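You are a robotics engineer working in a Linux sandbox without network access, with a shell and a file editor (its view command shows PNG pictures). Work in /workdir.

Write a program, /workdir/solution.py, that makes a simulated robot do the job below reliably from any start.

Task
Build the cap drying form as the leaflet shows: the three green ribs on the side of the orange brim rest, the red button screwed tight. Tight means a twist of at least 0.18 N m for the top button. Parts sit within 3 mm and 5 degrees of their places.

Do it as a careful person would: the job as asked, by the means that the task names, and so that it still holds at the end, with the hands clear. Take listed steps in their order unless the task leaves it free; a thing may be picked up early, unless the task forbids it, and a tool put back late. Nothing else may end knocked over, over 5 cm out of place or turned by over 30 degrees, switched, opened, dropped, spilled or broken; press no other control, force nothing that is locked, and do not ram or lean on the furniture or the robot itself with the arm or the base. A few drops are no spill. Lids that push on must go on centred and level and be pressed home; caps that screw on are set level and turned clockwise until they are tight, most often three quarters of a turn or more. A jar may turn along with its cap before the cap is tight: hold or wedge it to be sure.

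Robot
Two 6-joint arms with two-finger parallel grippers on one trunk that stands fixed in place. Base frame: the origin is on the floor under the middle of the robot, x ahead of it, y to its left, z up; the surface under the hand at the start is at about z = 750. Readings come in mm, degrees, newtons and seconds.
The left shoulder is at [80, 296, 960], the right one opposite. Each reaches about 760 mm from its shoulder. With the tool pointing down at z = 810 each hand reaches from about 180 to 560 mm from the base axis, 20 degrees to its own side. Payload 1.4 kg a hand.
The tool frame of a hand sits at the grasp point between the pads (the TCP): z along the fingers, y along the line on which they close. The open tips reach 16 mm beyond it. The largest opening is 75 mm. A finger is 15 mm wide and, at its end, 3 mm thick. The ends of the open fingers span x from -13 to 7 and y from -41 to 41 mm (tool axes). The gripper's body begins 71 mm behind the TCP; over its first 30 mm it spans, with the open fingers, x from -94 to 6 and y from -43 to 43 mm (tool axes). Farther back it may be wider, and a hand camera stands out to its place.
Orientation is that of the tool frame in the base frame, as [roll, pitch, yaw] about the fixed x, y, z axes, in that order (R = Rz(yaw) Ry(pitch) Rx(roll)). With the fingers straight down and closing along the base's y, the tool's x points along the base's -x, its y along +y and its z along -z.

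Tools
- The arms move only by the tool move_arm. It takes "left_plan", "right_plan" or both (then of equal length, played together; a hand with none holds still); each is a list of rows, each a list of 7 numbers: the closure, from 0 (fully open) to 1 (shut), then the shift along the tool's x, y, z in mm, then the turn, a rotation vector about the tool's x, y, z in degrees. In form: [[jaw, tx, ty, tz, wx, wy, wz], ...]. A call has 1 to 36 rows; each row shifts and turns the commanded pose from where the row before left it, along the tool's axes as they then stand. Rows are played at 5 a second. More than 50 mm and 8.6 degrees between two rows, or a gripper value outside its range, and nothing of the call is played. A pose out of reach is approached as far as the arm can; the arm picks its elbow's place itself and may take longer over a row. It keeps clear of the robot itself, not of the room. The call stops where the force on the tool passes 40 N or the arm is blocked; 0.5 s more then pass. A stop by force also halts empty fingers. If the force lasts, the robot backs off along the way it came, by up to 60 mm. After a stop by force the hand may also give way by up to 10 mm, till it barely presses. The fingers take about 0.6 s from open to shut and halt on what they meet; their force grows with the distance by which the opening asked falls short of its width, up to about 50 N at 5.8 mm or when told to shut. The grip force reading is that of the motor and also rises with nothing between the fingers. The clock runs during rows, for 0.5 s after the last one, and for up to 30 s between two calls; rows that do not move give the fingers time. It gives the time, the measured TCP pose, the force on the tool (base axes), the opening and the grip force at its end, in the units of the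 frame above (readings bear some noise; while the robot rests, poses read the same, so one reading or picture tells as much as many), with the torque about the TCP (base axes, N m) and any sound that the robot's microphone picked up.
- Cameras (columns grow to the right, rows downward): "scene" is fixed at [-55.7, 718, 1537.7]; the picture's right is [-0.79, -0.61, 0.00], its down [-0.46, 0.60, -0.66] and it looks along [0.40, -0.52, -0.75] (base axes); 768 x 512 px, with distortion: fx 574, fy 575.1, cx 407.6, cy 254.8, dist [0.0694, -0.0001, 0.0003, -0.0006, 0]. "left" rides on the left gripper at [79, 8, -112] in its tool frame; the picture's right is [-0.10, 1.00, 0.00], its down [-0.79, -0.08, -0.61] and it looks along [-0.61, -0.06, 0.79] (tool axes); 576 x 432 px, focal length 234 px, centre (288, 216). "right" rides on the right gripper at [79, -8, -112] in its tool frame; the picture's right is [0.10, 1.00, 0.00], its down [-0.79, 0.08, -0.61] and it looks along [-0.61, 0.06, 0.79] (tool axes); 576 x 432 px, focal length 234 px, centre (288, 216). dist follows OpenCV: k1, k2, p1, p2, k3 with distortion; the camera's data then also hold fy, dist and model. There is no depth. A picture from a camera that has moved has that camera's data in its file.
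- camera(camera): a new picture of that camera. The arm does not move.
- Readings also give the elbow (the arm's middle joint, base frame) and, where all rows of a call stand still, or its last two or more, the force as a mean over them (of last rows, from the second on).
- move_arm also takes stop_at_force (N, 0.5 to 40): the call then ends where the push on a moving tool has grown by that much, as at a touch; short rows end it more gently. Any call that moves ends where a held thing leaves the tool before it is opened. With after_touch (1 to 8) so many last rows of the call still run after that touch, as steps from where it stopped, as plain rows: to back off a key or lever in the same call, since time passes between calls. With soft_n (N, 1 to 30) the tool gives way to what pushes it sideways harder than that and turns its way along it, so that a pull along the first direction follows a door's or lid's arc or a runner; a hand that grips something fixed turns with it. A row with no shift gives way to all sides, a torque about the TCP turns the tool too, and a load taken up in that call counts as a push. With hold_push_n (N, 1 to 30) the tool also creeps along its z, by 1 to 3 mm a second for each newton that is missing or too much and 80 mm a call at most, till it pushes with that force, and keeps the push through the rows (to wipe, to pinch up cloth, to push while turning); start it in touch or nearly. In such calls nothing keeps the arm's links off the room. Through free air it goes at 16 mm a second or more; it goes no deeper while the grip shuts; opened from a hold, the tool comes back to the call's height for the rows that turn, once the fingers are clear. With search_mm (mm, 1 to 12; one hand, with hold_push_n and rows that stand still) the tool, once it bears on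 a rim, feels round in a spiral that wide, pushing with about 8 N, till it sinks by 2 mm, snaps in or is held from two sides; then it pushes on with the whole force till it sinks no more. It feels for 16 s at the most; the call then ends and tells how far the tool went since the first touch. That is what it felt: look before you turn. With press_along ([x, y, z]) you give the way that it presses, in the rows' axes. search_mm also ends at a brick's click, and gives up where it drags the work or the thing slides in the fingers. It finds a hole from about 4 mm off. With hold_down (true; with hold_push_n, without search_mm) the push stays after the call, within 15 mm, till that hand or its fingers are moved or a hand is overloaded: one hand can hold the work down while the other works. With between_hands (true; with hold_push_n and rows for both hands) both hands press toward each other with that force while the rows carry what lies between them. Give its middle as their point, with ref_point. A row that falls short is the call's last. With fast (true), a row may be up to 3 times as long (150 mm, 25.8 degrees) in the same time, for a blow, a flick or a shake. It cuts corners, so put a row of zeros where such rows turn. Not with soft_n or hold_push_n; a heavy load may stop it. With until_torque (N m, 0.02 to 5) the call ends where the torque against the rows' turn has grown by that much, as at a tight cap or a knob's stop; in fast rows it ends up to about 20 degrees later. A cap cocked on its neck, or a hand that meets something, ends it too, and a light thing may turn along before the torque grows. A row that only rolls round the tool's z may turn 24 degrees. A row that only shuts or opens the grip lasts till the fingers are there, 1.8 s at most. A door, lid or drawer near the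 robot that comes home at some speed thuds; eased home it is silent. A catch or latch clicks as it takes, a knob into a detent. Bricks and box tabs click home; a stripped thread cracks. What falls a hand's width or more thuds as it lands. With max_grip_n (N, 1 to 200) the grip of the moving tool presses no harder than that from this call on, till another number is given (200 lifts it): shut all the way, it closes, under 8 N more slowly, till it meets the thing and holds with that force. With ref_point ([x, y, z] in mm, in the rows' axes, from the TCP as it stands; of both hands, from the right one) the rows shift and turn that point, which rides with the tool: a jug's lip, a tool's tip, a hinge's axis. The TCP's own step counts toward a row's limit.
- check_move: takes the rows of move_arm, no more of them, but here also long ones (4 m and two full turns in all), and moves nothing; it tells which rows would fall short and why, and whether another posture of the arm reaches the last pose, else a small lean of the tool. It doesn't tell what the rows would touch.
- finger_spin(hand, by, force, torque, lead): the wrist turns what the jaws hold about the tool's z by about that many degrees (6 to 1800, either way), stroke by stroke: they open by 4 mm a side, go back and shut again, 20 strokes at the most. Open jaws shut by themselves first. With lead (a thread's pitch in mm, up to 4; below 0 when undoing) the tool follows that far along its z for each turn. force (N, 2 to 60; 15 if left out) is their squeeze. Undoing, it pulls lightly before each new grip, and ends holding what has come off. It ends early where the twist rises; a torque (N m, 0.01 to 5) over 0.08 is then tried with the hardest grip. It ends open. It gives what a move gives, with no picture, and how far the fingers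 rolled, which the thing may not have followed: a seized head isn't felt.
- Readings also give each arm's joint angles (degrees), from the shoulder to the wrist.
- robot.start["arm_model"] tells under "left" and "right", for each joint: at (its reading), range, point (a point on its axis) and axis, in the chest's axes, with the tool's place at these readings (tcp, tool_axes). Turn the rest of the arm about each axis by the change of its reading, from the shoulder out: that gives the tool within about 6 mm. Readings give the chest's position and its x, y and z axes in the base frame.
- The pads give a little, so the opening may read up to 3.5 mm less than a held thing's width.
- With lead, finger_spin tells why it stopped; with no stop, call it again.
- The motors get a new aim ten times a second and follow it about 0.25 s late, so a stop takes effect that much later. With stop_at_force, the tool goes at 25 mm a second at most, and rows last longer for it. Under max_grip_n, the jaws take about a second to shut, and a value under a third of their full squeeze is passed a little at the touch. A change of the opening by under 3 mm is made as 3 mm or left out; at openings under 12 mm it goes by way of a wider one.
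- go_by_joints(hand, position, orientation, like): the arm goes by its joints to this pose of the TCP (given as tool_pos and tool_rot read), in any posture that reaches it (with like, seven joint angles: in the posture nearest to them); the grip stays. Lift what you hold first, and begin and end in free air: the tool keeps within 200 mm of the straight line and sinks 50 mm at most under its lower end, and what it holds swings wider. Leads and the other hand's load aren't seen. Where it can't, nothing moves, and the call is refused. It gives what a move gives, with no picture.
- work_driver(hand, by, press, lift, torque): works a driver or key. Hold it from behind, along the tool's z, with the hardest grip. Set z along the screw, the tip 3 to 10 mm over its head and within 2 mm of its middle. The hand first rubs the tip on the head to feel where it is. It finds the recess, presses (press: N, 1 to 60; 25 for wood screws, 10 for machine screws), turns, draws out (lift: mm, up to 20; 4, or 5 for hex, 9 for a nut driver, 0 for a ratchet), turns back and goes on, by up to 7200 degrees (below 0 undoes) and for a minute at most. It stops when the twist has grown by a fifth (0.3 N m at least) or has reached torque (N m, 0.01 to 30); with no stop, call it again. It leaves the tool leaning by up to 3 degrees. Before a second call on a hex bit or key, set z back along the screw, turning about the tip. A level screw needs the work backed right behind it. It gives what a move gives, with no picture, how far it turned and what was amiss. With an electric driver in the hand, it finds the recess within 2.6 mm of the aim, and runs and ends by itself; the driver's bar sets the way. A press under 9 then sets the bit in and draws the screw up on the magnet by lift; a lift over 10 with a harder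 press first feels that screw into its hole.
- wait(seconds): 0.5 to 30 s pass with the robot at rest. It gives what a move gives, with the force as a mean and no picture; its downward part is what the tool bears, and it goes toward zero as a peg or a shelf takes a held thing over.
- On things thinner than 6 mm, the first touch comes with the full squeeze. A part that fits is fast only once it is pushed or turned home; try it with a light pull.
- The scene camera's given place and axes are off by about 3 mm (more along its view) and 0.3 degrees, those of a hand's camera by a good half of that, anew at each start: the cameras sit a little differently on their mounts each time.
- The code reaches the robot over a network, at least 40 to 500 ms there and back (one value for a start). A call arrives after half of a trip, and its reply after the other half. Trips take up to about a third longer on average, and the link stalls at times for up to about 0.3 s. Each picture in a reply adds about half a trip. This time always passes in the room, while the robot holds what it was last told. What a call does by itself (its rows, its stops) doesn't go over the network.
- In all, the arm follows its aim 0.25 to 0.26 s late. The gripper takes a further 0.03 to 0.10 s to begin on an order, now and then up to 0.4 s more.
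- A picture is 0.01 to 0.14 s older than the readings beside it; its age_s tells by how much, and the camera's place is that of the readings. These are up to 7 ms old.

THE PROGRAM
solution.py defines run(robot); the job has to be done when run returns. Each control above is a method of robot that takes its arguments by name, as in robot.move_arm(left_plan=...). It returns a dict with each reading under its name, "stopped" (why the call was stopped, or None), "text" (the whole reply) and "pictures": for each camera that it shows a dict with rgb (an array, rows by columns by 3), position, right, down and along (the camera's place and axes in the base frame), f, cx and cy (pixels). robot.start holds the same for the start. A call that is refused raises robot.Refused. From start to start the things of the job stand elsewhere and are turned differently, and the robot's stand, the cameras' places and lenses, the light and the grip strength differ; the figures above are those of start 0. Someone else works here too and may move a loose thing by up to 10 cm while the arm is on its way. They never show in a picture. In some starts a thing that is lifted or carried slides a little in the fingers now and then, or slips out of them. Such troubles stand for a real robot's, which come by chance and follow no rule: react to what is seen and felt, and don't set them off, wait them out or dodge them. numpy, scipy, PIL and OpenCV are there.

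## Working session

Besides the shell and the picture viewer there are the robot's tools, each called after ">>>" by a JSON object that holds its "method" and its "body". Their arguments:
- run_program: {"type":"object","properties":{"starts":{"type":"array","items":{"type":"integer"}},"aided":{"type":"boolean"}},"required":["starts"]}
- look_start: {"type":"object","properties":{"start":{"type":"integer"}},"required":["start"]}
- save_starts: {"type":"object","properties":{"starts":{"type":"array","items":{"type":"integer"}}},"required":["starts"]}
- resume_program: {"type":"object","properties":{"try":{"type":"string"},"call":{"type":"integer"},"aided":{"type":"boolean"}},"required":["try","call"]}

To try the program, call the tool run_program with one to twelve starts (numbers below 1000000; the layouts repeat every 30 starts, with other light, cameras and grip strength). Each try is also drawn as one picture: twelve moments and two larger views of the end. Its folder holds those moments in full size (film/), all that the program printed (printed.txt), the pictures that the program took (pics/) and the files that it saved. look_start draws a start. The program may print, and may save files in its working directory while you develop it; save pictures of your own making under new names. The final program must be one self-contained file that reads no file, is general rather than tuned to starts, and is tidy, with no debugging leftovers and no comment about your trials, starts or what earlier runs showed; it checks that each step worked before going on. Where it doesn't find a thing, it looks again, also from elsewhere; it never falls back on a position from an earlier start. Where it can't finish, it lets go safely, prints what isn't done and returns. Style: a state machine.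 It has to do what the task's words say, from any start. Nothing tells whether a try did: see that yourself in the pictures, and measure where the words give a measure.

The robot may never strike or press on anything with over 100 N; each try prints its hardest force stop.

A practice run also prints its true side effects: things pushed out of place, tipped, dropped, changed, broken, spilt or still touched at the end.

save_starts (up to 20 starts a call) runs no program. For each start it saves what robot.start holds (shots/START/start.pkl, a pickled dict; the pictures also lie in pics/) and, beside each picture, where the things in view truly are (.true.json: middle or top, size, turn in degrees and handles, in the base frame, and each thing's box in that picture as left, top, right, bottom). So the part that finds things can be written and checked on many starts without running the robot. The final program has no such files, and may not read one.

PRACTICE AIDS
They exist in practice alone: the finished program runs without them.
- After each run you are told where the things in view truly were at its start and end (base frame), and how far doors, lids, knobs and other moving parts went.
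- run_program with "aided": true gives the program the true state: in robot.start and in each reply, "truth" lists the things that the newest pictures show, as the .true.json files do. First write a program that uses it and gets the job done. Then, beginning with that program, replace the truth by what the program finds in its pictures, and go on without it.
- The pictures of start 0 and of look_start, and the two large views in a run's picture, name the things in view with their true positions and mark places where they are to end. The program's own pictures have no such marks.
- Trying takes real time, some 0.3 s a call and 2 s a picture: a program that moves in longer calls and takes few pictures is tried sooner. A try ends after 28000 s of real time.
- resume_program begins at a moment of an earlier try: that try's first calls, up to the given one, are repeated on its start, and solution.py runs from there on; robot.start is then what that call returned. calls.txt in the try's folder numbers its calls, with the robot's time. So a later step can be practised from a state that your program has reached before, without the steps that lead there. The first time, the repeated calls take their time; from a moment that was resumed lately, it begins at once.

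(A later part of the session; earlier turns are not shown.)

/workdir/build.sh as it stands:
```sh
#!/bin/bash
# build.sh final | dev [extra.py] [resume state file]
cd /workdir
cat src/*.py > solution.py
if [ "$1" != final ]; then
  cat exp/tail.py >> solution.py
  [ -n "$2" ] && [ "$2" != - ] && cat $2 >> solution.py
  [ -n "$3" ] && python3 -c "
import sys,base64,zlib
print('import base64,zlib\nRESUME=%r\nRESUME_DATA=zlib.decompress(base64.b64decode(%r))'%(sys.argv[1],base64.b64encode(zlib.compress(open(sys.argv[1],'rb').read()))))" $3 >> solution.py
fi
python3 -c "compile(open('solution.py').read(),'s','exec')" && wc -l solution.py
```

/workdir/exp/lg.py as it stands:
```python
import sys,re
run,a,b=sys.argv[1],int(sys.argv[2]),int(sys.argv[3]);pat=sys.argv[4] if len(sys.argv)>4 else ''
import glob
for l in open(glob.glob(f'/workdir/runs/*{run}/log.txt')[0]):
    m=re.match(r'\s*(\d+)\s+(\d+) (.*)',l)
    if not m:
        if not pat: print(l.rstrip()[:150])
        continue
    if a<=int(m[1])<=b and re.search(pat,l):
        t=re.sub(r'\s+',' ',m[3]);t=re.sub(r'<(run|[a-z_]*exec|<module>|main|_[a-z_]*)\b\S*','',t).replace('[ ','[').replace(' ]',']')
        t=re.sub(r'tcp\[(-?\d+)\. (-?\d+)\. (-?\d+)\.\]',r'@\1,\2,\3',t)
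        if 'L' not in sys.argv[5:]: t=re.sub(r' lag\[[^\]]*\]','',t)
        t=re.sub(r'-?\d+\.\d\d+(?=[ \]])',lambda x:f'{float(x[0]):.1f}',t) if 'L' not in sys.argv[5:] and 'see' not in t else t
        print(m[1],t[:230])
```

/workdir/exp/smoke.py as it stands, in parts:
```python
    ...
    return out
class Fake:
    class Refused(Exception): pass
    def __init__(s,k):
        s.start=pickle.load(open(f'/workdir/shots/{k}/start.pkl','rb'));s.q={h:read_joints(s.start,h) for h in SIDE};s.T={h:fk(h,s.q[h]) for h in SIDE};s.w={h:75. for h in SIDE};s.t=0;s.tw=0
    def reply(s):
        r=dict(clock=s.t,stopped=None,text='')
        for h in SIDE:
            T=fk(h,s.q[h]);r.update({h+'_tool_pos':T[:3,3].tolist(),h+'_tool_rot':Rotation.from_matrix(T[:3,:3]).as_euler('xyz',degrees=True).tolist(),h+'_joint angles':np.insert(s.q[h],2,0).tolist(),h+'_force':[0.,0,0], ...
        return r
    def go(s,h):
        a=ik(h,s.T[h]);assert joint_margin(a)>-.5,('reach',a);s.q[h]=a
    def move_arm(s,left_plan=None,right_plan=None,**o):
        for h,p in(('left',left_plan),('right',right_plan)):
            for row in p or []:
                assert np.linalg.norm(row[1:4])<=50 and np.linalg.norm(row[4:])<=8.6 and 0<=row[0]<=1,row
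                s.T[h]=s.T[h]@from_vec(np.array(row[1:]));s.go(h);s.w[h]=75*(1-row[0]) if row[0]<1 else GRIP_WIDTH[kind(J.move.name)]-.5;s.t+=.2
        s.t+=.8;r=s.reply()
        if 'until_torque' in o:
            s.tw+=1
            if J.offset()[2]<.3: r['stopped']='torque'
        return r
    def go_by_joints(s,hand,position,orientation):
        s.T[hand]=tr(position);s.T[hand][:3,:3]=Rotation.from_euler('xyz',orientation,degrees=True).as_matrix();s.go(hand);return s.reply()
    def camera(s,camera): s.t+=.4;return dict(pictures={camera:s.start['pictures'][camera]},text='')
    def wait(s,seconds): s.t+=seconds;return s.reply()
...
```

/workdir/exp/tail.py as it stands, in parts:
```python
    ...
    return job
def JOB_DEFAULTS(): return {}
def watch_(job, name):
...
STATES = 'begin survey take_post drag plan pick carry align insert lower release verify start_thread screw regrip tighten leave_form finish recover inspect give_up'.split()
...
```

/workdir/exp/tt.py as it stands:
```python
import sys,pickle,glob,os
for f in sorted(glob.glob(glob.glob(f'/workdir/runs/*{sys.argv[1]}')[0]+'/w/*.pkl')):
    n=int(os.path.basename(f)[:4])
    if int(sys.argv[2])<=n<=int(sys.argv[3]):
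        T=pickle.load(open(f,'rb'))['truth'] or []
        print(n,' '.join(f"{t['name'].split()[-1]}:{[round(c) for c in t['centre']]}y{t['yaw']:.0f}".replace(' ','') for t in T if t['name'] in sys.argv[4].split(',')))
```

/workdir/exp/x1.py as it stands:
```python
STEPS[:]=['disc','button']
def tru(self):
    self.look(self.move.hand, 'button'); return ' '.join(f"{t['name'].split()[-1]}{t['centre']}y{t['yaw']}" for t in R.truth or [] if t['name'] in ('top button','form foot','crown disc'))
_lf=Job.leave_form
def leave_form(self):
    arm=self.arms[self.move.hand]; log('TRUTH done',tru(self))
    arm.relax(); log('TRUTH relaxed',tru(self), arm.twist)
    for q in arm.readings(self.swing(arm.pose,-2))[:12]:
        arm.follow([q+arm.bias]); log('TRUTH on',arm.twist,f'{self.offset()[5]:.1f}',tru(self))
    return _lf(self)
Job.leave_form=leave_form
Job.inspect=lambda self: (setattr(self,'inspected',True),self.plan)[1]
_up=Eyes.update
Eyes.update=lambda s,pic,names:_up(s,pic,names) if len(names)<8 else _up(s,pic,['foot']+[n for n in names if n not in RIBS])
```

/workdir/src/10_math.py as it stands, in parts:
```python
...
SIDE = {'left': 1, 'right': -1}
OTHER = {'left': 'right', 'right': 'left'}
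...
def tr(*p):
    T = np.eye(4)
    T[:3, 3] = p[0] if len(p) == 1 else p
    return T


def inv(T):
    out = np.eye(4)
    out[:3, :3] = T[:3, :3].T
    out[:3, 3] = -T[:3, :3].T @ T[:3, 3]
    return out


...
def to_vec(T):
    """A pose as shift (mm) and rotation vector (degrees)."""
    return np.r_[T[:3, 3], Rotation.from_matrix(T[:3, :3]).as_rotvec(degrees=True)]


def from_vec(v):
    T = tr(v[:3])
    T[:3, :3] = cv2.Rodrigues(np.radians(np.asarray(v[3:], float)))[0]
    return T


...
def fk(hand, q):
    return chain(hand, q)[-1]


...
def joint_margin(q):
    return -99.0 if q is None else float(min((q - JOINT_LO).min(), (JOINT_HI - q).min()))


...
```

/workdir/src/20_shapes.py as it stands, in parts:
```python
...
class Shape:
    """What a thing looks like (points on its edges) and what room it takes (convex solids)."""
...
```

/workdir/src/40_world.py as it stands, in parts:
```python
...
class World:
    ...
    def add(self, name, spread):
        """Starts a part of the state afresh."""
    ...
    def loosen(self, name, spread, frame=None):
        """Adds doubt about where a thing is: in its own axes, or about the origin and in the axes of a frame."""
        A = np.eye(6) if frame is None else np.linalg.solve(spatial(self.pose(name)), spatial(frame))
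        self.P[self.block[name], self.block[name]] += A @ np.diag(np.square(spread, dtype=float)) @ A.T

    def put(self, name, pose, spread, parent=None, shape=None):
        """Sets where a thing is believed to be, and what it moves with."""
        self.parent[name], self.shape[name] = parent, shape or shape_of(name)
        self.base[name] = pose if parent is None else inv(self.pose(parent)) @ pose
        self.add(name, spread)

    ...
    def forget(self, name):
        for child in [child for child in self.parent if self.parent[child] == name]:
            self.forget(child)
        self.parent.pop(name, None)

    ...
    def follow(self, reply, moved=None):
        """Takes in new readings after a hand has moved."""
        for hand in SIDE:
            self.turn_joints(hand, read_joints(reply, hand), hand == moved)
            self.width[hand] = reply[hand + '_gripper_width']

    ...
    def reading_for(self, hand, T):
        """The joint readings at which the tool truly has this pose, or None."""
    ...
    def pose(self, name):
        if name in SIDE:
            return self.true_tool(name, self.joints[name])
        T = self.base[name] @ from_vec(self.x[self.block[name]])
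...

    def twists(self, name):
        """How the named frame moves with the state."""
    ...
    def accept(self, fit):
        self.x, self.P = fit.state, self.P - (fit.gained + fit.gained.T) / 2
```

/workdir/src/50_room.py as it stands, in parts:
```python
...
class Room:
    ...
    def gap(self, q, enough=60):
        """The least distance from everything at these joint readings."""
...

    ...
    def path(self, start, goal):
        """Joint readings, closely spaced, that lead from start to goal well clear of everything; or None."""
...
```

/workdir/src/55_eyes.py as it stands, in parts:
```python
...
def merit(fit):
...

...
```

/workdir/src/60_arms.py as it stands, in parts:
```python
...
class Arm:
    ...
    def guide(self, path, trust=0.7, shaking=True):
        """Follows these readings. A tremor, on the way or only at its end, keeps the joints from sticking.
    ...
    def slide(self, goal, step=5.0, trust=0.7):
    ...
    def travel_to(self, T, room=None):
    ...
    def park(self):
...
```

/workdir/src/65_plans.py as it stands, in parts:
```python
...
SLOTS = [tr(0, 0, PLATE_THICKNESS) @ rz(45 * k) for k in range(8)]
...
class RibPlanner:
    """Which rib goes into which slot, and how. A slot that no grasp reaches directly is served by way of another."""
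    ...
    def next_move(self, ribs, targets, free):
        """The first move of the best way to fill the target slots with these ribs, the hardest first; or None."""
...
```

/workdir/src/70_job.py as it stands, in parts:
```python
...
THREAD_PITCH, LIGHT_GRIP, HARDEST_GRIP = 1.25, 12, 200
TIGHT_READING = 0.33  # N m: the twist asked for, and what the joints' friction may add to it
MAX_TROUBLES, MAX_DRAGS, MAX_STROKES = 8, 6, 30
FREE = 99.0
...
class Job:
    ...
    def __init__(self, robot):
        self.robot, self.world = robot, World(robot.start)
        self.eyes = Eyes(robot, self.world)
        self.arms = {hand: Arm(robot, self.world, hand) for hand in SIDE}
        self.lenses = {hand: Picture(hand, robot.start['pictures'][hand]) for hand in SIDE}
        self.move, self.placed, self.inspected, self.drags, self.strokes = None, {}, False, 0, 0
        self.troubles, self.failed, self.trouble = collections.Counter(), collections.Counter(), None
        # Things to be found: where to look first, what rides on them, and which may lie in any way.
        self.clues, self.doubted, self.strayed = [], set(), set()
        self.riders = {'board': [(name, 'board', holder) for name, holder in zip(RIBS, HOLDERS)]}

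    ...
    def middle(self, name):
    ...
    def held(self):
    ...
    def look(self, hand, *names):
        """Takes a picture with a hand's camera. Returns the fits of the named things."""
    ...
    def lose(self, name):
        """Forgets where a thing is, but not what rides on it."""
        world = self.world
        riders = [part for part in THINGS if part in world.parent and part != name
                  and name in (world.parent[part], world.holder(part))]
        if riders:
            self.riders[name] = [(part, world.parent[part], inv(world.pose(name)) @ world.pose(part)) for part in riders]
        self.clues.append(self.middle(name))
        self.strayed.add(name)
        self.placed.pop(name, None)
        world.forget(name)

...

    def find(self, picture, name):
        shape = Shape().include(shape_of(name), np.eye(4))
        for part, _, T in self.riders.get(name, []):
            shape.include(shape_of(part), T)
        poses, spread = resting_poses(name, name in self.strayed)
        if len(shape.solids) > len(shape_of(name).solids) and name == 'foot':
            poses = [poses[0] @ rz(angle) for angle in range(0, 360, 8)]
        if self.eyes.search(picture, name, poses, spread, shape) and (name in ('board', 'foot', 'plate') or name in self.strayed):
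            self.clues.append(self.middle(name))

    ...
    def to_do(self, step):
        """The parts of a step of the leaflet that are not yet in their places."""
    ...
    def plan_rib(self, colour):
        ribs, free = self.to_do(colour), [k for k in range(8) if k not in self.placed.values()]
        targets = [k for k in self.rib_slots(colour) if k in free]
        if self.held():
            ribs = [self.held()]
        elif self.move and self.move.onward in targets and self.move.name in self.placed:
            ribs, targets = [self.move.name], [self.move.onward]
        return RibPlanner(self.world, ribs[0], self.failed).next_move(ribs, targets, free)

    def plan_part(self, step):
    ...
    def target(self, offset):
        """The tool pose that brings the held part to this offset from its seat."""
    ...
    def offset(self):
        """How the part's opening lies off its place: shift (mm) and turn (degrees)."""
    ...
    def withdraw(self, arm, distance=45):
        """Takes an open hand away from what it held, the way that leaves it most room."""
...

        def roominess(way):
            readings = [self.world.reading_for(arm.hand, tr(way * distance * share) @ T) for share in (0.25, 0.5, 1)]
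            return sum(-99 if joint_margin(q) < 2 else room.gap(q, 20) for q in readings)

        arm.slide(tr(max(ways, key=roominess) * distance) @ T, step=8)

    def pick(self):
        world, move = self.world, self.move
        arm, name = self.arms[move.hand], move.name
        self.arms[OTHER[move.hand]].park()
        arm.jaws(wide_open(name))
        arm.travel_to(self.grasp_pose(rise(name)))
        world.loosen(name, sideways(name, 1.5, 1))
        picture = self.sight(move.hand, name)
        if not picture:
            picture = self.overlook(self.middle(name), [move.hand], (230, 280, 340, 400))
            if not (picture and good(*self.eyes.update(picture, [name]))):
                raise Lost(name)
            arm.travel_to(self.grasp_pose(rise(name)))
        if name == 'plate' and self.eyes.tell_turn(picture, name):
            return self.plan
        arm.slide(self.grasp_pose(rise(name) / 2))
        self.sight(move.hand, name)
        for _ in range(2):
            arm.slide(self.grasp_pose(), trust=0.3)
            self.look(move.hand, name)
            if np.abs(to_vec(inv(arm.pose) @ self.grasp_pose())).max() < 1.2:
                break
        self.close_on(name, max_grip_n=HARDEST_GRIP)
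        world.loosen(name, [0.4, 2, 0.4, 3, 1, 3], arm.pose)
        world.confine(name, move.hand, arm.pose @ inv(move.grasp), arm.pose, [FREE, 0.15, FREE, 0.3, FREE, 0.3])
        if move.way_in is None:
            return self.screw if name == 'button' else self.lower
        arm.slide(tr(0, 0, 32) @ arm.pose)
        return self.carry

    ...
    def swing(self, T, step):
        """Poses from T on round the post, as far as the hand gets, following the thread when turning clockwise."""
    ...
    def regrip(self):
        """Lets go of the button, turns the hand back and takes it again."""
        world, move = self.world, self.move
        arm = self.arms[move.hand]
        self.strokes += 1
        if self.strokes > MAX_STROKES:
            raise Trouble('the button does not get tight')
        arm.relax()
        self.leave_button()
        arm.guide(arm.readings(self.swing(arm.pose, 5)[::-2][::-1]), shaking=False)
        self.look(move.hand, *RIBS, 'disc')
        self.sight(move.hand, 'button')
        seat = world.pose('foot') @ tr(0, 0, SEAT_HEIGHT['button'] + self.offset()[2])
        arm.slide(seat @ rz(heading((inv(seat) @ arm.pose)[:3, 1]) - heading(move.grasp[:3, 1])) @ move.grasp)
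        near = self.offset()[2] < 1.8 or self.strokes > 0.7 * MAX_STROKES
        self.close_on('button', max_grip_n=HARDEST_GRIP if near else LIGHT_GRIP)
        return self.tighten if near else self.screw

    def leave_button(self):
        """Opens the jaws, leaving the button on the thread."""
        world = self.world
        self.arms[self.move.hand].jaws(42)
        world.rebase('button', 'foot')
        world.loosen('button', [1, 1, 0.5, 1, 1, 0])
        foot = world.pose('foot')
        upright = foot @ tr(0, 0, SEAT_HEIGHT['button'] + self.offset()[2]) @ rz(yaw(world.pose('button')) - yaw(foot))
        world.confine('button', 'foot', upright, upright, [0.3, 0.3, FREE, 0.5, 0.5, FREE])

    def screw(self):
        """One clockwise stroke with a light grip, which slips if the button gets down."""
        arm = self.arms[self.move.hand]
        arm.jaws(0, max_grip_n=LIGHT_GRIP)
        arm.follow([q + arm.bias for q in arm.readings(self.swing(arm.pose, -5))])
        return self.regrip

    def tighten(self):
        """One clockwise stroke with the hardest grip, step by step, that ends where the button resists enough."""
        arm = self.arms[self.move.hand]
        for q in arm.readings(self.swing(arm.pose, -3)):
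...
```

```bash
cd /workdir; python3 - <<'E'
def sub(path, a, b, n=1):
    s=open(path).read(); assert s.count(a)>=1,(path,a); open(path,'w').write(s.replace(a,b,n))
J='src/70_job.py'
sub(J,'''        if self.held():
            ribs = [self.held()]
        elif self.move and self.move.onward in targets and self.move.name in self.placed:
            ribs, targets = [self.move.name], [self.move.onward]
        return RibPlanner(self.world, ribs[0], self.failed).next_move(ribs, targets, free)
''','''        begun = [name for name in ribs if world.parent[name] in (*SIDE, 'plate') and name not in self.placed]
        if begun:
            ribs = begun[:1]
            slots = [k for k in targets if np.abs(to_vec(inv(world.pose('plate') @ SLOTS[k]) @ world.pose(begun[0]))).max() < 8]
            move = slots and RibPlanner(world, ribs[0], self.failed).next_move(ribs, slots, [])
            if move and not self.held():
                return move._replace(way_in=None)
        elif self.move and self.move.onward in targets and self.move.name in self.placed:
            ribs, targets = [self.move.name], [self.move.onward]
        return RibPlanner(world, ribs[0], self.failed).next_move(ribs, targets, free)
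''')
sub(J,'''        ribs, free = self.to_do(colour), [k for k in range(8) if k not in self.placed.values()]
''','''        """The next move of a rib. One that is on its way comes first; if it is in its slot, it is only pressed home."""
        world, ribs, free = self.world, self.to_do(colour), [k for k in range(8) if k not in self.placed.values()]
''')
sub(J,'''        self.arms[OTHER[move.hand]].park()
        self.look(move.hand, move.name)
        arm.travel_to(self.target(move.way_in))
''','''        self.strokes = 0
        self.arms[OTHER[move.hand]].park()
        self.look(move.hand, move.name)
        arm.travel_to(self.target(move.way_in))
''')
sub(J,"world.loosen('button', [1, 1, 0.5, 1, 1, 0])","world.loosen('button', [1, 1, 1, 1, 1, 0])")
sub(J,'''        # Things to be found: where to look first, what rides on them, and which may lie in any way.
        self.clues, self.doubted, self.strayed = [], set(), set()
''','''        # Things to be found: where to look first, which may lie in any way or be on the form, and what rides on them.
        self.clues, self.doubted, self.strayed, self.seats = [], set(), set(), {}
''')
sub(J,'''        self.clues.append(self.middle(name))
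        self.strayed.add(name)
''','''        if world.parent[name] in SIDE and self.move and self.move.parent:
            self.seats[name] = self.move.parent, self.move.seat
        elif world.parent[name] in world.parent:
            self.seats[name] = world.parent[name], world.base[name]
        self.clues.append(self.middle(name))
        self.strayed.add(name)
''')
sub(J,'''    def find(self, picture, name):
        shape = Shape()''','''    def find(self, picture, name):
        world, (parent, seat) = self.world, self.seats.get(name, (None, None))
        if parent in world.parent:
            world.put(name, world.pose(parent) @ seat, [2, 2, 3, 3, 3, 3], parent)
            fit = world.fit(picture, name)
            if merit(fit) > 0.6:
                return world.accept(fit)
            world.forget(name)
        shape = Shape()''')
sub('exp/tail.py','def JOB_DEFAULTS(): return {}','def JOB_DEFAULTS(): return dict(seats={}, inspected=False)')
sub('exp/smoke.py',"""        if 'until_torque' in o:
            s.tw+=1
            if J.offset()[2]<.3: r['stopped']='torque'
""","""        if J.move and J.move.name=='button' and J.strokes and J.offset()[2]<.3: r['left_torque']=r['right_torque']=[0,0,.5]
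""")
sub('exp/smoke.py',"""                s.T[h]=s.T[h]@from_vec(np.array(row[1:]));s.go(h);""","""                s.T[h]=s.T[h]@from_vec(np.array(row[1:]))
                if not(who2()=='start_thread' and s.T[h][2,3]>fk(h,s.q[h])[2,3] and J.offset()[2]>9): s.go(h)
                """)
sub('exp/smoke.py',"class Fake:","""def who2():
    f=sys._getframe()
    while f and f.f_code.co_name not in STATES: f=f.f_back
    return f.f_code.co_name
class Fake:""")
E
export OMP_NUM_THREADS=1 OPENBLAS_NUM_THREADS=1; ./build.sh dev; time python3 exp/smoke.py 0 7 2>&1 | tail -20; grep -E "STATE|TROUBLE" /tmp/smoke/0/log.txt | tail -42 | awk '{printf "%s:%s ",$1,$5}'
```

```text
2408 solution.py
551 start_thread: the button has not caught the thread
576 start_thread: the button has not caught the thread
601 start_thread: the button has not caught the thread
626 start_thread: the button has not caught the thread
651 start_thread: the button has not caught the thread
676 start_thread: the button has not caught the thread
701 start_thread: the button has not caught the thread
Stopped: the button has not caught the thread. Not done: button
end at call 710 clock 2144.2000000001844 cpu 41
7: 609 start_thread: the button has not caught the thread
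633 start_thread: the button has not caught the thread
657 start_thread: the button has not caught the thread
681 start_thread: the button has not caught the thread
705 start_thread: the button has not caught the thread
729 start_thread: the button has not caught the thread
753 start_thread: the button has not caught the thread
777 start_thread: the button has not caught the thread
801 start_thread: the button has not caught the thread
Stopped: the button has not caught the thread. Not done: button
end at call 811 clock 2470.3999999999496 cpu 51
579:survey 583:plan 583:carry 587:align 595:insert 596:start_thread 601:button 601:recover 604:survey 608:plan 608:carry 612:align 620:insert 621:start_thread 626:button 626:recover 629:survey 633:plan 633:carry 637:align 645:insert 646:start_thread 651:button 651:recover 654:survey 658:plan 658:carry 662:align 670:insert 671:start_thread 676:button 676:recover 679:survey 683:plan 683:carry 687:align 695:insert 696:start_thread 701:button 701:give_up 701:carry 705:lower 
real	0m52.086s
user	1m29.930s
sys	0m2.432s
```

```bash
cd /workdir; sed -i "s/if not(who2()=='start_thread' and .*): s.go(h)/if not(who2()=='start_thread' and 'slide' in who()): s.go(h)/" exp/smoke.py; sed -i "s/^def who2():/def who():\n    f,o=sys._getframe(),[]\n    while f: o.append(f.f_code.co_name);f=f.f_back\n    return '<'.join(n for n in o if n in STATES+['slide','press','hover'])\ndef who2():/" exp/smoke.py; export OMP_NUM_THREADS=1 OPENBLAS_NUM_THREADS=1; time python3 exp/smoke.py 0 7 2>&1 | tail; grep -E "STATE|TROUBLE" /tmp/smoke/0/log.txt | tail -42 | awk '{printf "%s:%s ",$1,$5}'; ./build.sh dev exp/x1.py
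```

```text
564 leave_form: a pose is beyond the reach of the left arm
589 leave_form: a pose is beyond the reach of the left arm
614 leave_form: a pose is beyond the reach of the left arm
639 leave_form: a pose is beyond the reach of the left arm
664 leave_form: a pose is beyond the reach of the left arm
The form is built.
end at call 698 clock 1840.2000000001972 cpu 37
7: 621 leave_form: a pose is beyond the reach of the right arm
The form is built.
end at call 655 clock 1818.600000000202 cpu 42
585:tighten 587:leave_form 589:pose 589:recover 589:survey 592:plan 592:pick 600:screw 602:regrip 610:tighten 612:leave_form 614:pose 614:recover 614:survey 617:plan 617:pick 625:screw 627:regrip 635:tighten 637:leave_form 639:pose 639:recover 639:survey 642:plan 642:pick 650:screw 652:regrip 660:tighten 662:leave_form 664:pose 664:recover 664:survey 666:plan 666:pick 674:screw 676:regrip 684:tighten 686:leave_form 690:plan 690:inspect 696:plan 696:finish 2422 solution.py
real	0m42.484s
user	1m16.581s
sys	0m1.985s
```

```bash
cd /workdir; python3 - <<'E'
def sub(path, a, b, n=1):
    s=open(path).read(); assert s.count(a)>=1,(path,a); open(path,'w').write(s.replace(a,b,n))
J='src/70_job.py'
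sub(J,'''        def roominess(way):
            readings = [self.world.reading_for(arm.hand, tr(way * distance * share) @ T) for share in (0.25, 0.5, 1)]
            return sum(-99 if joint_margin(q) < 2 else room.gap(q, 20) for q in readings)

        arm.slide(tr(max(ways, key=roominess) * distance) @ T, step=8)
''','''        paths = [list(itertools.takewhile(lambda q: joint_margin(q) > 2, (
            self.world.reading_for(arm.hand, tr(way * length) @ T) for length in np.linspace(0, distance, 7)))) for way in ways]
        arm.guide(max(paths, key=lambda path: sum(room.gap(q, 20) for q in path[1:])) or [arm.joints])
''')
sub(J,'''        self.leave_button()
        self.withdraw(arm)
''','''        self.leave_button()
        back, on = self.swing(arm.pose, 5), self.swing(arm.pose, -5)
        arm.guide(arm.readings(max(back, on, key=len)[:abs(len(back) - len(on)) // 2 + 1]))
        self.withdraw(arm)
''')
E
grep -n "def path" -A42 src/50_room.py; ./build.sh dev;  export OMP_NUM_THREADS=1 OPENBLAS_NUM_THREADS=1; python3 exp/smoke.py 0 7 2>&1 | tail; ./build.sh dev exp/x1.py
```

```text
84:    def path(self, start, goal):
85-        """Joint readings, closely spaced, that lead from start to goal well clear of everything; or None."""
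86-        ends = [(fk(self.hand, q), self.gap(q)) for q in (start, goal)]
87-
88-        def clear(q):
89-            T = fk(self.hand, q)
90-            need = min([wanted] + [min(gap - 2, wanted / 2) + slope * np.linalg.norm(T[:3, 3] - E[:3, 3])
91-                                   for E, gap in ends])
92-            return self.gap(q, need) >= need
93-
94-        random = np.random.default_rng(0)
95-        for wanted, slope, count in ((TRAVEL_GAP, 0.2, 0), (20, 0.12, 60), (13, 0.05, 160)):
96-            nodes = [start, goal] + [q for q in self.waypoints(ends, count, random) if clear(q)]
97-            cost = np.linalg.norm((np.array(nodes)[:, None] - nodes) * [1, 1, 1, 0.6, 0.5, 0.4], axis=2) + 3
98-            checked = set()
99-            for _ in range(150):
100-                before = dijkstra(cost, indices=1, return_predecessors=True)[1]
101-                if before[0] < 0:
102-                    break
103-                route = [0]
104-                while route[-1] != 1:
105-                    route.append(before[route[-1]])
106-                legs = list(zip(route, route[1:]))
107-                for i, j in (leg for leg in legs if leg not in checked):
108-                    steps = self.between(nodes[i], nodes[j])
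109-                    if not all(clear(q) for q in steps[::4] + steps):
110-                        cost[i, j] = cost[j, i] = 0
111-                        break
112-                    checked.add((i, j))
113-                else:
114-                    return [q for i, j in legs for q in self.between(nodes[i], nodes[j])]
115-        return None
116-
117-    def waypoints(self, ends, count, random):
118-        poses = []
119-        for T, _ in ends:
120-            for rise in (35, 80, 140, 200):
121-                poses += [tr(0, 0, rise) @ T @ ry(-tilt) for tilt in (0, 15, 30)]
122-            poses += [tr(0, 0, 0.5 * back) @ T @ tr(0, 0, -back) for back in (30, 70)]
123-            poses += [tr(50 * unit(angle) + [0, 0, 15]) @ T for angle in range(0, 360, 90)]
124-        for turn_ in range(-20, 71, 15):
125-            azimuth = -SIDE[self.hand] * turn_
126-            poses += [tool(arm_base(self.hand) + reach * unit(azimuth) + [0, 0, rise], azimuth, 35)
2408 solution.py
0: The form is built.
end at call 523 clock 1438.6000000001359 cpu 31
7: The form is built.
end at call 630 clock 1763.800000000194 cpu 42
2422 solution.py
```

>>> {"method": "run_program", "body": {"starts": [1,3,9,13], "aided": true}}

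```text
start 1: the program ran to its end; ended at 881 s after 387 calls; force stops 0; side effects: none; picture: runs/017_start1/film.png
truly, at the start (base frame, mm): form foot middle [480.0, 56.0, 864.0], turned 16.0 degrees; long sleeve middle [592.0, -176.0, 783.0], turned 48.0 degrees; brim rest middle [335.0, 284.0, 775.0], turned -178.0 degrees; short collar middle [542.0, -251.0, 766.0], turned -96.0 degrees; band plate middle [504.0, 288.0, 776.0], turned -88.0 degrees; crown disc middle [501.0, -87.0, 763.0], turned 16.0 degrees; green rib middle [318.0, -119.0, 811.0], turned -90.0 degrees; green rib middle [363.0, -119.0, 811.0], turned -90.0 degrees; green rib middle [408.0, -119.0, 811.0], turned -90.0 degrees; yellow rib middle [453.0, -119.0, 811.0], turned -90.0 degrees; yellow rib middle [318.0, -219.0, 811.0], turned -90.0 degrees; yellow rib middle [363.0, -219.0, 811.0], turned -90.0 degrees; yellow rib middle [408.0, -219.0, 811.0], turned -90.0 degrees; yellow rib middle [453.0, -219.0, 811.0], turned -90.0 degrees; top button middle [603.0, -252.0, 767.0], turned -90.0 degrees; rib board middle [460.0, -170.0, 760.0], turned -90.0 degrees
truly, at the end (base frame, mm): form foot middle [350.0, 73.0, 864.0], turned 48.0 degrees; long sleeve middle [592.0, -176.0, 783.0], turned 48.0 degrees; brim rest middle [335.0, 284.0, 775.0], turned -178.0 degrees; short collar middle [542.0, -251.0, 766.0], turned -96.0 degrees; band plate middle [504.0, 288.0, 776.0], turned -88.0 degrees; crown disc middle [350.0, 74.0, 964.0], turned -29.0 degrees; green rib middle [318.0, -119.0, 811.0], turned -90.0 degrees; green rib middle [363.0, -119.0, 811.0], turned -90.0 degrees; green rib middle [408.0, -119.0, 811.0], turned -90.0 degrees; yellow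 rib middle [453.0, -119.0, 811.0], turned -90.0 degrees; yellow rib middle [318.0, -219.0, 811.0], turned -90.0 degrees; yellow rib middle [363.0, -219.0, 811.0], turned -90.0 degrees; yellow rib middle [408.0, -219.0, 811.0], turned -90.0 degrees; yellow rib middle [453.0, -219.0, 811.0], turned -90.0 degrees; top button middle [350.0, 73.0, 978.0], turned -2.0 degrees; plate board middle [435.0, 286.0, 754.0], turned -88.0 degrees
The form is built.
end at call 387 clock 880.9 cpu 27

start 3: the program ran to its end; ended at 959 s after 506 calls; force stops 0; side effects: none; picture: runs/017_start3/film.png
truly, at the start (base frame, mm): form foot middle [328.0, 127.0, 864.0], turned -61.0 degrees; long sleeve middle [503.0, -38.0, 783.0], turned -90.0 degrees; brim rest middle [240.0, 406.0, 775.0], turned 15.0 degrees; short collar middle [453.0, -208.0, 766.0], turned -23.0 degrees; band plate middle [447.0, 369.0, 776.0], turned -90.0 degrees; crown disc middle [440.0, -139.0, 763.0], turned -54.0 degrees; green rib middle [218.0, -69.0, 811.0], turned -90.0 degrees; green rib middle [263.0, -69.0, 811.0], turned -90.0 degrees; green rib middle [308.0, -69.0, 811.0], turned -90.0 degrees; yellow rib middle [353.0, -69.0, 811.0], turned -90.0 degrees; yellow rib middle [218.0, -169.0, 811.0], turned -90.0 degrees; yellow rib middle [263.0, -169.0, 811.0], turned -90.0 degrees; yellow rib middle [308.0, -169.0, 811.0], turned -90.0 degrees; yellow rib middle [353.0, -169.0, 811.0], turned -90.0 degrees; top button middle [394.0, -61.0, 767.0], turned 63.0 degrees; rib board middle [360.0, -120.0, 760.0], turned -90.0 degrees
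truly, at the end (base frame, mm): form foot middle [320.0, 109.0, 864.0], turned -38.0 degrees; long sleeve middle [503.0, -38.0, 783.0], turned -90.0 degrees; brim rest middle [240.0, 406.0, 775.0], turned 15.0 degrees; short collar middle [453.0, -208.0, 766.0], turned -23.0 degrees; band plate middle [447.0, 369.0, 776.0], turned -90.0 degrees; crown disc middle [320.0, 109.0, 964.0], turned -35.0 degrees; green rib middle [218.0, -69.0, 811.0], turned -90.0 degrees; green rib middle [263.0, -69.0, 811.0], turned -90.0 degrees; green rib middle [308.0, -69.0, 811.0], turned -90.0 degrees; yellow rib middle [353.0, -69.0, 811.0], turned -90.0 degrees; yellow rib middle [218.0, -169.0, 811.0], turned -90.0 degrees; yellow rib middle [263.0, -169.0, 811.0], turned -90.0 degrees; yellow rib middle [308.0, -169.0, 811.0], turned -90.0 degrees; yellow rib middle [353.0, -169.0, 811.0], turned -90.0 degrees; top button middle [320.0, 109.0, 978.0], turned 12.0 degrees; plate board middle [378.0, 369.0, 754.0], turned -90.0 degrees
truly, parts that move: lint roller roll turns from 0 (shut) to 360 (open) degrees: 0 at the start, 0 to 0 on the way, 0 at the end
43 pick: the disc is not where it was
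The form is built.
end at call 506 clock 958.9 cpu 31

start 9: the program ran to its end; ended at 904 s after 483 calls; force stops 0; side effects: none; picture: runs/017_start9/film.png
truly, at the start (base frame, mm): form foot middle [594.0, 67.0, 864.0], turned -99.0 degrees; long sleeve middle [556.0, -233.0, 783.0], turned -33.0 degrees; brim rest middle [407.0, 304.0, 775.0], turned 180.0 degrees; short collar middle [547.0, -176.0, 766.0], turned 94.0 degrees; band plate middle [576.0, 302.0, 776.0], turned -90.0 degrees; crown disc middle [615.0, -198.0, 763.0], turned -90.0 degrees; green rib middle [368.0, -119.0, 811.0], turned -90.0 degrees; green rib middle [413.0, -119.0, 811.0], turned -90.0 degrees; green rib middle [458.0, -119.0, 811.0], turned -90.0 degrees; yellow rib middle [503.0, -119.0, 811.0], turned -90.0 degrees; yellow rib middle [368.0, -219.0, 811.0], turned -90.0 degrees; yellow rib middle [413.0, -219.0, 811.0], turned -90.0 degrees; yellow rib middle [458.0, -219.0, 811.0], turned -90.0 degrees; yellow rib middle [503.0, -219.0, 811.0], turned -90.0 degrees; top button middle [585.0, -125.0, 767.0], turned -48.0 degrees; rib board middle [510.0, -170.0, 760.0], turned -90.0 degrees
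truly, at the end (base frame, mm): form foot middle [405.0, 60.0, 864.0], turned -127.0 degrees; long sleeve middle [556.0, -233.0, 783.0], turned -33.0 degrees; brim rest middle [407.0, 304.0, 775.0], turned 180.0 degrees; band plate middle [576.0, 302.0, 776.0], turned -90.0 degrees; crown disc middle [404.0, 61.0, 964.0], turned -131.0 degrees; green rib middle [368.0, -119.0, 811.0], turned -90.0 degrees; green rib middle [413.0, -119.0, 811.0], turned -90.0 degrees; green rib middle [458.0, -119.0, 811.0], turned -90.0 degrees; yellow rib middle [503.0, -119.0, 811.0], turned -90.0 degrees; yellow rib middle [368.0, -219.0, 811.0], turned -90.0 degrees; yellow rib middle [413.0, -219.0, 811.0], turned -90.0 degrees; yellow rib middle [458.0, -219.0, 811.0], turned -90.0 degrees; yellow rib middle [503.0, -219.0, 811.0], turned -90.0 degrees; top button middle [405.0, 60.0, 978.0], turned -92.0 degrees; plate board middle [507.0, 302.0, 754.0], turned -90.0 degrees
The form is built.
end at call 483 clock 904.2 cpu 37

start 13: the program ran to its end; ended at 843 s after 399 calls; force stops 0; side effects: none; picture: runs/017_start13/film.png
truly, at the start (base frame, mm): form foot middle [531.0, 240.0, 864.0], turned -178.0 degrees; long sleeve middle [513.0, 68.0, 783.0], turned -116.0 degrees; brim rest middle [334.0, 514.0, 775.0], turned 179.0 degrees; short collar middle [601.0, 49.0, 766.0], turned -91.0 degrees; band plate middle [519.0, 515.0, 776.0], turned -83.0 degrees; crown disc middle [563.0, -4.0, 763.0], turned -91.0 degrees; green rib middle [317.0, 78.0, 811.0], turned -91.0 degrees; green rib middle [362.0, 77.0, 811.0], turned -91.0 degrees; green rib middle [407.0, 77.0, 811.0], turned -91.0 degrees; yellow rib middle [452.0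, 76.0, 811.0], turned -91.0 degrees; yellow rib middle [316.0, -22.0, 811.0], turned -91.0 degrees; yellow rib middle [361.0, -23.0, 811.0], turned -91.0 degrees; yellow rib middle [406.0, -23.0, 811.0], turned -91.0 degrees; yellow rib middle [451.0, -24.0, 811.0], turned -91.0 degrees; top button middle [493.0, -8.0, 767.0], turned -107.0 degrees; lint roller middle [565.0, -408.0, 776.0], turned 82.0 degrees
truly, at the end (base frame, mm): form foot middle [393.0, 270.0, 864.0], turned 153.0 degrees; long sleeve middle [513.0, 68.0, 783.0], turned -116.0 degrees; brim rest middle [334.0, 514.0, 775.0], turned 179.0 degrees; short collar middle [601.0, 49.0, 766.0], turned -91.0 degrees; band plate middle [519.0, 515.0, 776.0], turned -83.0 degrees; crown disc middle [393.0, 269.0, 964.0], turned -55.0 degrees; green rib middle [317.0, 78.0, 811.0], turned -91.0 degrees; green rib middle [362.0, 77.0, 811.0], turned -91.0 degrees; green rib middle [407.0, 77.0, 811.0], turned -91.0 degrees; yellow rib middle [452.0, 76.0, 811.0], turned -91.0 degrees; yellow rib middle [361.0, -23.0, 811.0], turned -91.0 degrees; yellow rib middle [406.0, -23.0, 811.0], turned -91.0 degrees; yellow rib middle [451.0, -24.0, 811.0], turned -91.0 degrees; top button middle [393.0, 270.0, 978.0], turned -23.0 degrees; plate board middle [434.0, 510.0, 754.0], turned -91.0 degrees; lint roller middle [565.0, -408.0, 776.0], turned 82.0 degrees
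The form is built.
end at call 399 clock 843.1 cpu 28
```

```bash
cd /workdir; for s in 1 3 9 13; do echo "== $s"; L=runs/017_start$s/log.txt; grep -E "press<insert|start_thread" $L | tail -8 | grep -oE "rel\[[^]]*\]" | tr -s ' ' | awk '{gsub(/rel\[ ?/,""); printf "(%.1f,%.1f,%.1f) ",$1,$2,$3}'; echo; echo -n "tighten M: "; grep " tighten n" $L | grep -oE " M[-0-9.]+" | tr -d 'M\n' | tail -c 260; echo; echo -n "free max: "; grep " tighten n" $L | grep -oE " M[-0-9.]+" | tr -d 'M' | head -n -25 | sort -g | sed -n '1p;$p' | tr '\n' ' ';  grep -c " tighten n" $L; grep TRUTH $L | sed 's/\.0\b//g; s/, /,/g' | cut -c12-130 | awk 'NR<=6||NR%3==0'; grep -c crack $L; done
```

```text
== 1
(0.1,0.5,7.0) (1.1,0.3,7.6) (0.8,-0.2,7.8) (0.4,-0.6,7.5) (0.6,-0.4,9.1) (0.5,-0.4,10.0) (0.6,-0.6,10.0) 
tighten M: 0.03 0.06 0.01 0.0 0.01 0.0 0.07 0.05 0.04 0.07 -0.03 0.05 0.06 0.05 0.04 0.07 0.06 0.05 0.06 0.06 0.09 0.06 0.1 0.05 0.01 0.03 0.07 0.05 0.08 0.01 0.06 0.11 0.04 0.06 0.03 0.05 0.07 0.1 0.05 0.06 0.04 0.05 0.04 0.12 0.1 0.28 0.28 0.26 0.46 0.14 0.28 0.57 0.37
free max:  -0.03  0.11 94
TRUTH done foot[350,73,864]y48 disc[351,74,964]y-29 button[350,73,978]y-1
TRUTH relaxed foot[350,73,864]y48 disc[351,74,964]y-29 button[350,73,978]y-1 0.07
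TRUTH on 0.11 -15.5 foot[350,73,864]y48 disc[351,74,964]y-29 button[350,73,978]y-1
TRUTH on 0.31 -16.4 foot[350,73,864]y48 disc[350,74,964]y-29 button[350,73,978]y-2
0
== 3
(-0.6,0.4,14.1) (-0.1,0.3,11.7) (-0.2,-0.4,8.5) (0.9,-0.2,5.8) (-0.4,-0.6,6.0) (-0.8,-1.3,6.8) (-0.2,-0.6,6.7) 
tighten M: .07 0.02 0.05 0.09 0.07 0.05 0.06 0.06 0.09 0.04 0.06 0.05 0.06 0.09 0.05 0.08 0.03 0.06 0.07 0.04 0.08 0.07 0.06 0.09 0.05 0.06 0.02 0.0 0.08 0.07 0.06 0.08 0.11 0.11 0.03 0.05 0.08 0.08 0.08 0.06 0.04 0.07 0.06 0.14 0.22 0.35 0.11 0.29 0.33 0.4 0.24 0.4 0.34
free max:  -0.04  0.13 235
TRUTH done foot[320,109,864]y-38 disc[320,109,964]y-34 button[320,109,978]y16
TRUTH relaxed foot[320,109,864]y-38 disc[320,109,964]y-34 button[320,109,978]y16 0.05
TRUTH on 0.05 -1.5 foot[320,109,864]y-38 disc[320,109,964]y-34 button[320,109,978]y16
TRUTH on 0.19 -1.8 foot[320,109,864]y-38 disc[320,109,964]y-34 button[320,109,978]y16
TRUTH on 0.37 -2.3 foot[320,109,864]y-38 disc[320,109,964]y-34 button[320,109,978]y15
TRUTH on 0.51 -3.8 foot[320,109,864]y-38 disc[320,109,964]y-34 button[320,109,978]y14
TRUTH on 0.46 -10.6 foot[320,109,864]y-38 disc[320,109,964]y-34 button[320,109,978]y12
TRUTH on 0.36 -16.7 foot[320,109,864]y-38 disc[320,109,964]y-35 button[320,109,978]y12
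0
== 9
(-0.1,-0.2,14.0) (0.2,0.0,11.9) (-0.3,-0.3,8.3) (0.4,-0.1,7.2) (-3.0,2.0,8.0) (-3.2,2.1,8.8) (-2.9,2.1,8.1) 
tighten M: 5 0.05 0.02 0.1 -0.01 -0.01 0.04 0.0 0.08 0.07 0.05 0.05 0.02 0.05 0.07 0.07 0.06 0.11 0.03 0.02 0.01 0.07 0.06 0.04 0.06 0.05 0.03 0.04 0.05 0.06 0.06 0.01 0.08 0.01 0.02 0.08 0.03 0.09 0.07 0.31 0.27 0.5 0.07 0.24 0.13 0.35 0.07 0.32 0.39 0.24 0.06 0.42 0.44
free max:  -0.05  0.11 178
TRUTH done foot[405,60,864]y-127 disc[404,61,964]y-131 button[405,60,978]y-91
TRUTH relaxed foot[405,60,864]y-127 disc[404,61,964]y-131 button[405,60,978]y-91 -0.01
TRUTH on -0.01 -20.4 foot[405,60,864]y-127 disc[404,61,964]y-131 button[405,60,978]y-91
TRUTH on 0.47 -21.4 foot[405,60,864]y-127 disc[404,61,964]y-131 button[405,60,978]y-91
TRUTH on 0.37 -22.7 foot[405,60,864]y-127 disc[404,61,964]y-131 button[405,60,978]y-91
TRUTH on 0.49 -24.6 foot[405,60,864]y-127 disc[404,61,964]y-131 button[405,60,978]y-91
TRUTH on 0.44 -30.3 foot[405,60,864]y-127 disc[404,61,964]y-131 button[405,60,978]y-91
TRUTH on 0.46 -35.5 foot[405,60,864]y-127 disc[404,61,964]y-131 button[405,60,978]y-92
0
== 13
(1.0,-0.6,17.4) (-0.8,0.9,15.8) (-0.4,0.3,10.8) (0.1,-0.5,7.7) (-0.1,-1.0,6.1) (0.7,-1.0,6.2) (-0.2,-1.6,6.2) 
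tighten M:  0.09 0.06 0.05 0.06 0.09 0.06 0.03 0.04 -0.05 0.02 0.03 0.02 -0.02 0.03 0.02 0.04 -0.01 0.01 0.0 0.05 0.03 0.03 0.06 0.02 0.03 0.06 0.1 -0.01 0.02 0.09 -0.01 0.09 0.03 0.06 0.08 0.03 0.03 0.05 0.09 0.08 0.21 0.16 0.16 0.22 0.25 0.3 0.4 0.16 0.37 0.25 0.36 0.3
free max:  -0.05  0.12 97
TRUTH done foot[395,261,864]y168 disc[395,261,964]y-41 button[395,261,978]y-5
TRUTH relaxed foot[395,261,864]y168 disc[395,261,964]y-41 button[395,261,978]y-5 -0.02
TRUTH on 0 -15.6 foot[395,261,864]y168 disc[395,261,964]y-41 button[395,261,978]y-5
TRUTH on 0.54 -15.7 foot[395,261,864]y167 disc[395,261,964]y-41 button[395,261,978]y-5
TRUTH on 0.18 -17.6 foot[394,262,864]y166 disc[394,262,964]y-42 button[394,262,978]y-7
TRUTH on 0.19 -20 foot[393,263,864]y164 disc[393,263,964]y-44 button[393,263,978]y-9
TRUTH on 0.36 -25.3 foot[393,266,864]y160 disc[393,265,964]y-48 button[393,266,978]y-14
TRUTH on 0.37 -31 foot[393,268,864]y156 disc[393,268,964]y-52 button[393,268,978]y-19
0
```

```bash
cd /workdir; python3 - <<'E'
def sub(path, a, b, n=1):
    s=open(path).read(); assert s.count(a)>=1,(path,a); open(path,'w').write(s.replace(a,b,n))
J='src/70_job.py'
sub(J,'''        arm = self.arms[self.move.hand]
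        for q in arm.readings(self.swing(arm.pose, -3)):
            arm.follow([q + arm.bias])
            if arm.twist > TIGHT_READING:
                arm.guide([q], trust=0)
                if arm.twist > TIGHT_READING - 0.05:
                    return self.leave_form
''','''        arm, twists = self.arms[self.move.hand], []
        for q in arm.readings(self.swing(arm.pose, -3)):
            arm.follow([q + arm.bias])
            twists.append(arm.twist)
            if sum(twist > TIGHT_PEAK for twist in twists) >= 2 or sum(twists[-8:]) / 8 > TIGHT_MEAN:
                return self.leave_form
''')
sub(J,'''TIGHT_READING = 0.33  # N m: the twist asked for, and what the joints' friction may add to it
''','''TIGHT_PEAK, TIGHT_MEAN = 0.35, 0.28  # N m: the twist asked for, plus what joint friction adds to one reading or to many
''')
E
python3 exp/lg.py 017_start3 36 56 'see|found|TROUBLE' | cut -c1-120; python3 exp/tt.py 017_start3 0 56 'crown disc' | tr '\n' ' '; ./build.sh dev;  export OMP_NUM_THREADS=1 OPENBLAS_NUM_THREADS=1; time python3 exp/smoke.py $(seq 0 19) 2>&1 | tr '\n' ' ' | sed 's/The form is built. end at call//g; s/clock \([0-9]*\)\.[0-9]*/\1s/g' | fold -w 200
```

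```text
37 see l drag foot:0.79/2.1/210 
39 see l sight<drag foot:0.77/0.9/228 
43 see l sight<pick disc:0.12/2.7/86 
43 TROUBLE the disc is not where it was
47 see r check_things<survey board:0.88/0.6/74 
47 see r check_things<survey plate:0.82/0.5/224 
47 see r check_things<survey brim:0.91/1.3/31 
47 see r check_things<survey foot:0.93/0.6/203 
47 see r check_things<survey sleeve:0.88/0.5/40 
47 see r check_things<survey disc:0.14/1.0/50 
47 see r check_things<survey collar:0.93/0.6/41 
47 see r check_things<survey button:0.91/0.3/27 
47  found disc 1.0 [458. -74. 757.] 0
49 see r check_things<survey board:0.89/0.7/63 
49 see r check_things<survey plate:0.81/0.8/193 
49 see r check_things<survey brim:0.82/0.7/61 
49 see r check_things<survey foot:0.91/0.8/231 
49 see r check_things<survey sleeve:0.92/0.3/42 
49 see r check_things<survey disc:0.83/0.5/51 
49 see r check_things<survey collar:0.94/0.3/50 
49 see r check_things<survey button:0.87/0.2/31 
51 see r check_things<survey board:0.85/0.9/74 
51 see r check_things<survey plate:0.82/0.8/224 
51 see r check_things<survey brim:0.91/0.4/31 
51 see r check_things<survey foot:0.93/0.6/205 
51 see r check_things<survey sleeve:0.90/0.3/40 
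51 see r check_things<survey disc:0.85/0.3/44 
51 see r check_things<survey collar:0.94/0.2/42 
51 see r check_things<survey button:0.87/0.4/28 
54 see r sight<pick disc:0.90/1.0/90 
56 see r sight<pick disc:0.88/0.3/86 
10 disc:[440,-139,763]y-54 13 disc:[440,-139,763]y-54 15 disc:[440,-139,763]y-54 17 disc:[440,-139,763]y-54 20 disc:[440,-139,763]y-54 25 disc:[440,-139,763]y-54 27 disc:[440,-139,763]y-54 29 disc:[440,-139,763]y-54 31 disc:[440,-139,763]y-54 37 disc:[440,-139,763]y-54 39 disc:[440,-139,763]y-54 43 disc:[458,-75,763]y-56 47 disc:[458,-75,763]y-56 49 disc:[458,-75,763]y-56 51 disc:[458,-75,763]y-56 54 disc:[458,-75,763]y-56 56 disc:[458,-75,763]y-56 2407 solution.py
0:  523 1436s cpu 29 1:  692 1887s cpu 45 2: 852 regrip: the button does not get tight 867 regrip: the button does not get tight 883 regrip: the button does not get tight 899 regrip: the button does n
ot get tight 915 regrip: the button does not get tight 931 regrip: the button does not get tight 947 regrip: the button does not get tight 963 regrip: the button does not get tight 979 regrip: the but
ton does not get tight Stopped: the button does not get tight. Not done: button end at call 982 2466s cpu 54 4: 105 plan: no way to bring the collar part to its place 108 plan: no way to bring the col
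lar part to its place 110 plan: no way to bring the collar part to its place 112 plan: no way to bring the collar part to its place 114 plan: no way to bring the collar part to its place 116 plan: no 
way to bring the collar part to its place 118 plan: no way to bring the collar part to its place 120 plan: no way to bring the collar part to its place 122 plan: no way to bring the collar part to its
 place Stopped: no way to bring the collar part to its place. Not done: collar, plate, green, yellow, disc, button end at call 123 329s cpu 7 3: 775 regrip: the button does not get tight 792 regrip: t
he button does not get tight 808 regrip: the button does not get tight 824 regrip: the button does not get tight 840 regrip: the button does not get tight 856 regrip: the button does not get tight 874
 regrip: the button does not get tight 892 regrip: the button does not get tight 908 regrip: the button does not get tight Stopped: the button does not get tight. Not done: button end at call 912 2238
s cpu 49 6: 73 plan: no way to bring the sleeve part to its place 76 plan: no way to bring the sleeve part to its place 78 plan: no way to bring the sleeve part to its place 80 plan: no way to bring t
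he sleeve part to its place 82 plan: no way to bring the sleeve part to its place 84 plan: no way to bring the sleeve part to its place 86 plan: no way to bring the sleeve part to its place 88 plan: n
o way to bring the sleeve part to its place 90 plan: no way to bring the sleeve part to its place Stopped: no way to bring the sleeve part to its place. Not done: sleeve, brim, collar, plate, green, y
ellow, disc, button end at call 91 254s cpu 7 5: 81 pick: no free way for the left arm  532 1469s cpu 35 7:  703 1880s cpu 44 9: 109 plan: no way to bring the collar part to its place 112 plan: no way
 to bring the collar part to its place 114 plan: no way to bring the collar part to its place 116 plan: no way to bring the collar part to its place 118 plan: no way to bring the collar part to its pl
ace 120 plan: no way to bring the collar part to its place 122 plan: no way to bring the collar part to its place 124 plan: no way to bring the collar part to its place 126 plan: no way to bring the c
ollar part to its place Stopped: no way to bring the collar part to its place. Not done: collar, plate, green, yellow, disc, button end at call 127 347s cpu 8 8:  574 1580s cpu 38 10:  527 1441s cpu 3
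4 11: 774 regrip: the button does not get tight 790 regrip: the button does not get tight 804 regrip: the button does not get tight 818 regrip: the button does not get tight 832 regrip: the button doe
s not get tight 846 regrip: the button does not get tight 860 regrip: the button does not get tight 874 regrip: the button does not get tight 888 regrip: the button does not get tight Stopped: the but
ton does not get tight. Not done: button end at call 892 2097s cpu 44 12:  518 1421s cpu 30 13:  550 1526s cpu 34 14: 770 regrip: the button does not get tight 785 regrip: the button does not get tigh
t 799 regrip: the button does not get tight 814 regrip: the button does not get tight 830 regrip: the button does not get tight 846 regrip: the button does not get tight 862 regrip: the button does no
t get tight 877 regrip: the button does not get tight 891 regrip: the button does not get tight Stopped: the button does not get tight. Not done: button end at call 895 2152s cpu 51 15:  555 1537s cpu
 33 17:  534 1469s cpu 33 16:  612 1691s cpu 42 18:  511 1418s cpu 32 19: 783 regrip: the button does not get tight 803 regrip: the button does not get tight 820 regrip: the button does not get tight 
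834 regrip: the button does not get tight 848 regrip: the button does not get tight 865 regrip: the button does not get tight 882 regrip: the button does not get tight 896 regrip: the button does not 
get tight 910 regrip: the button does not get tight Stopped: the button does not get tight. Not done: button end at call 914 2176s cpu 56 
real	6m9.622s
user	11m31.351s
sys	0m14.301s
```

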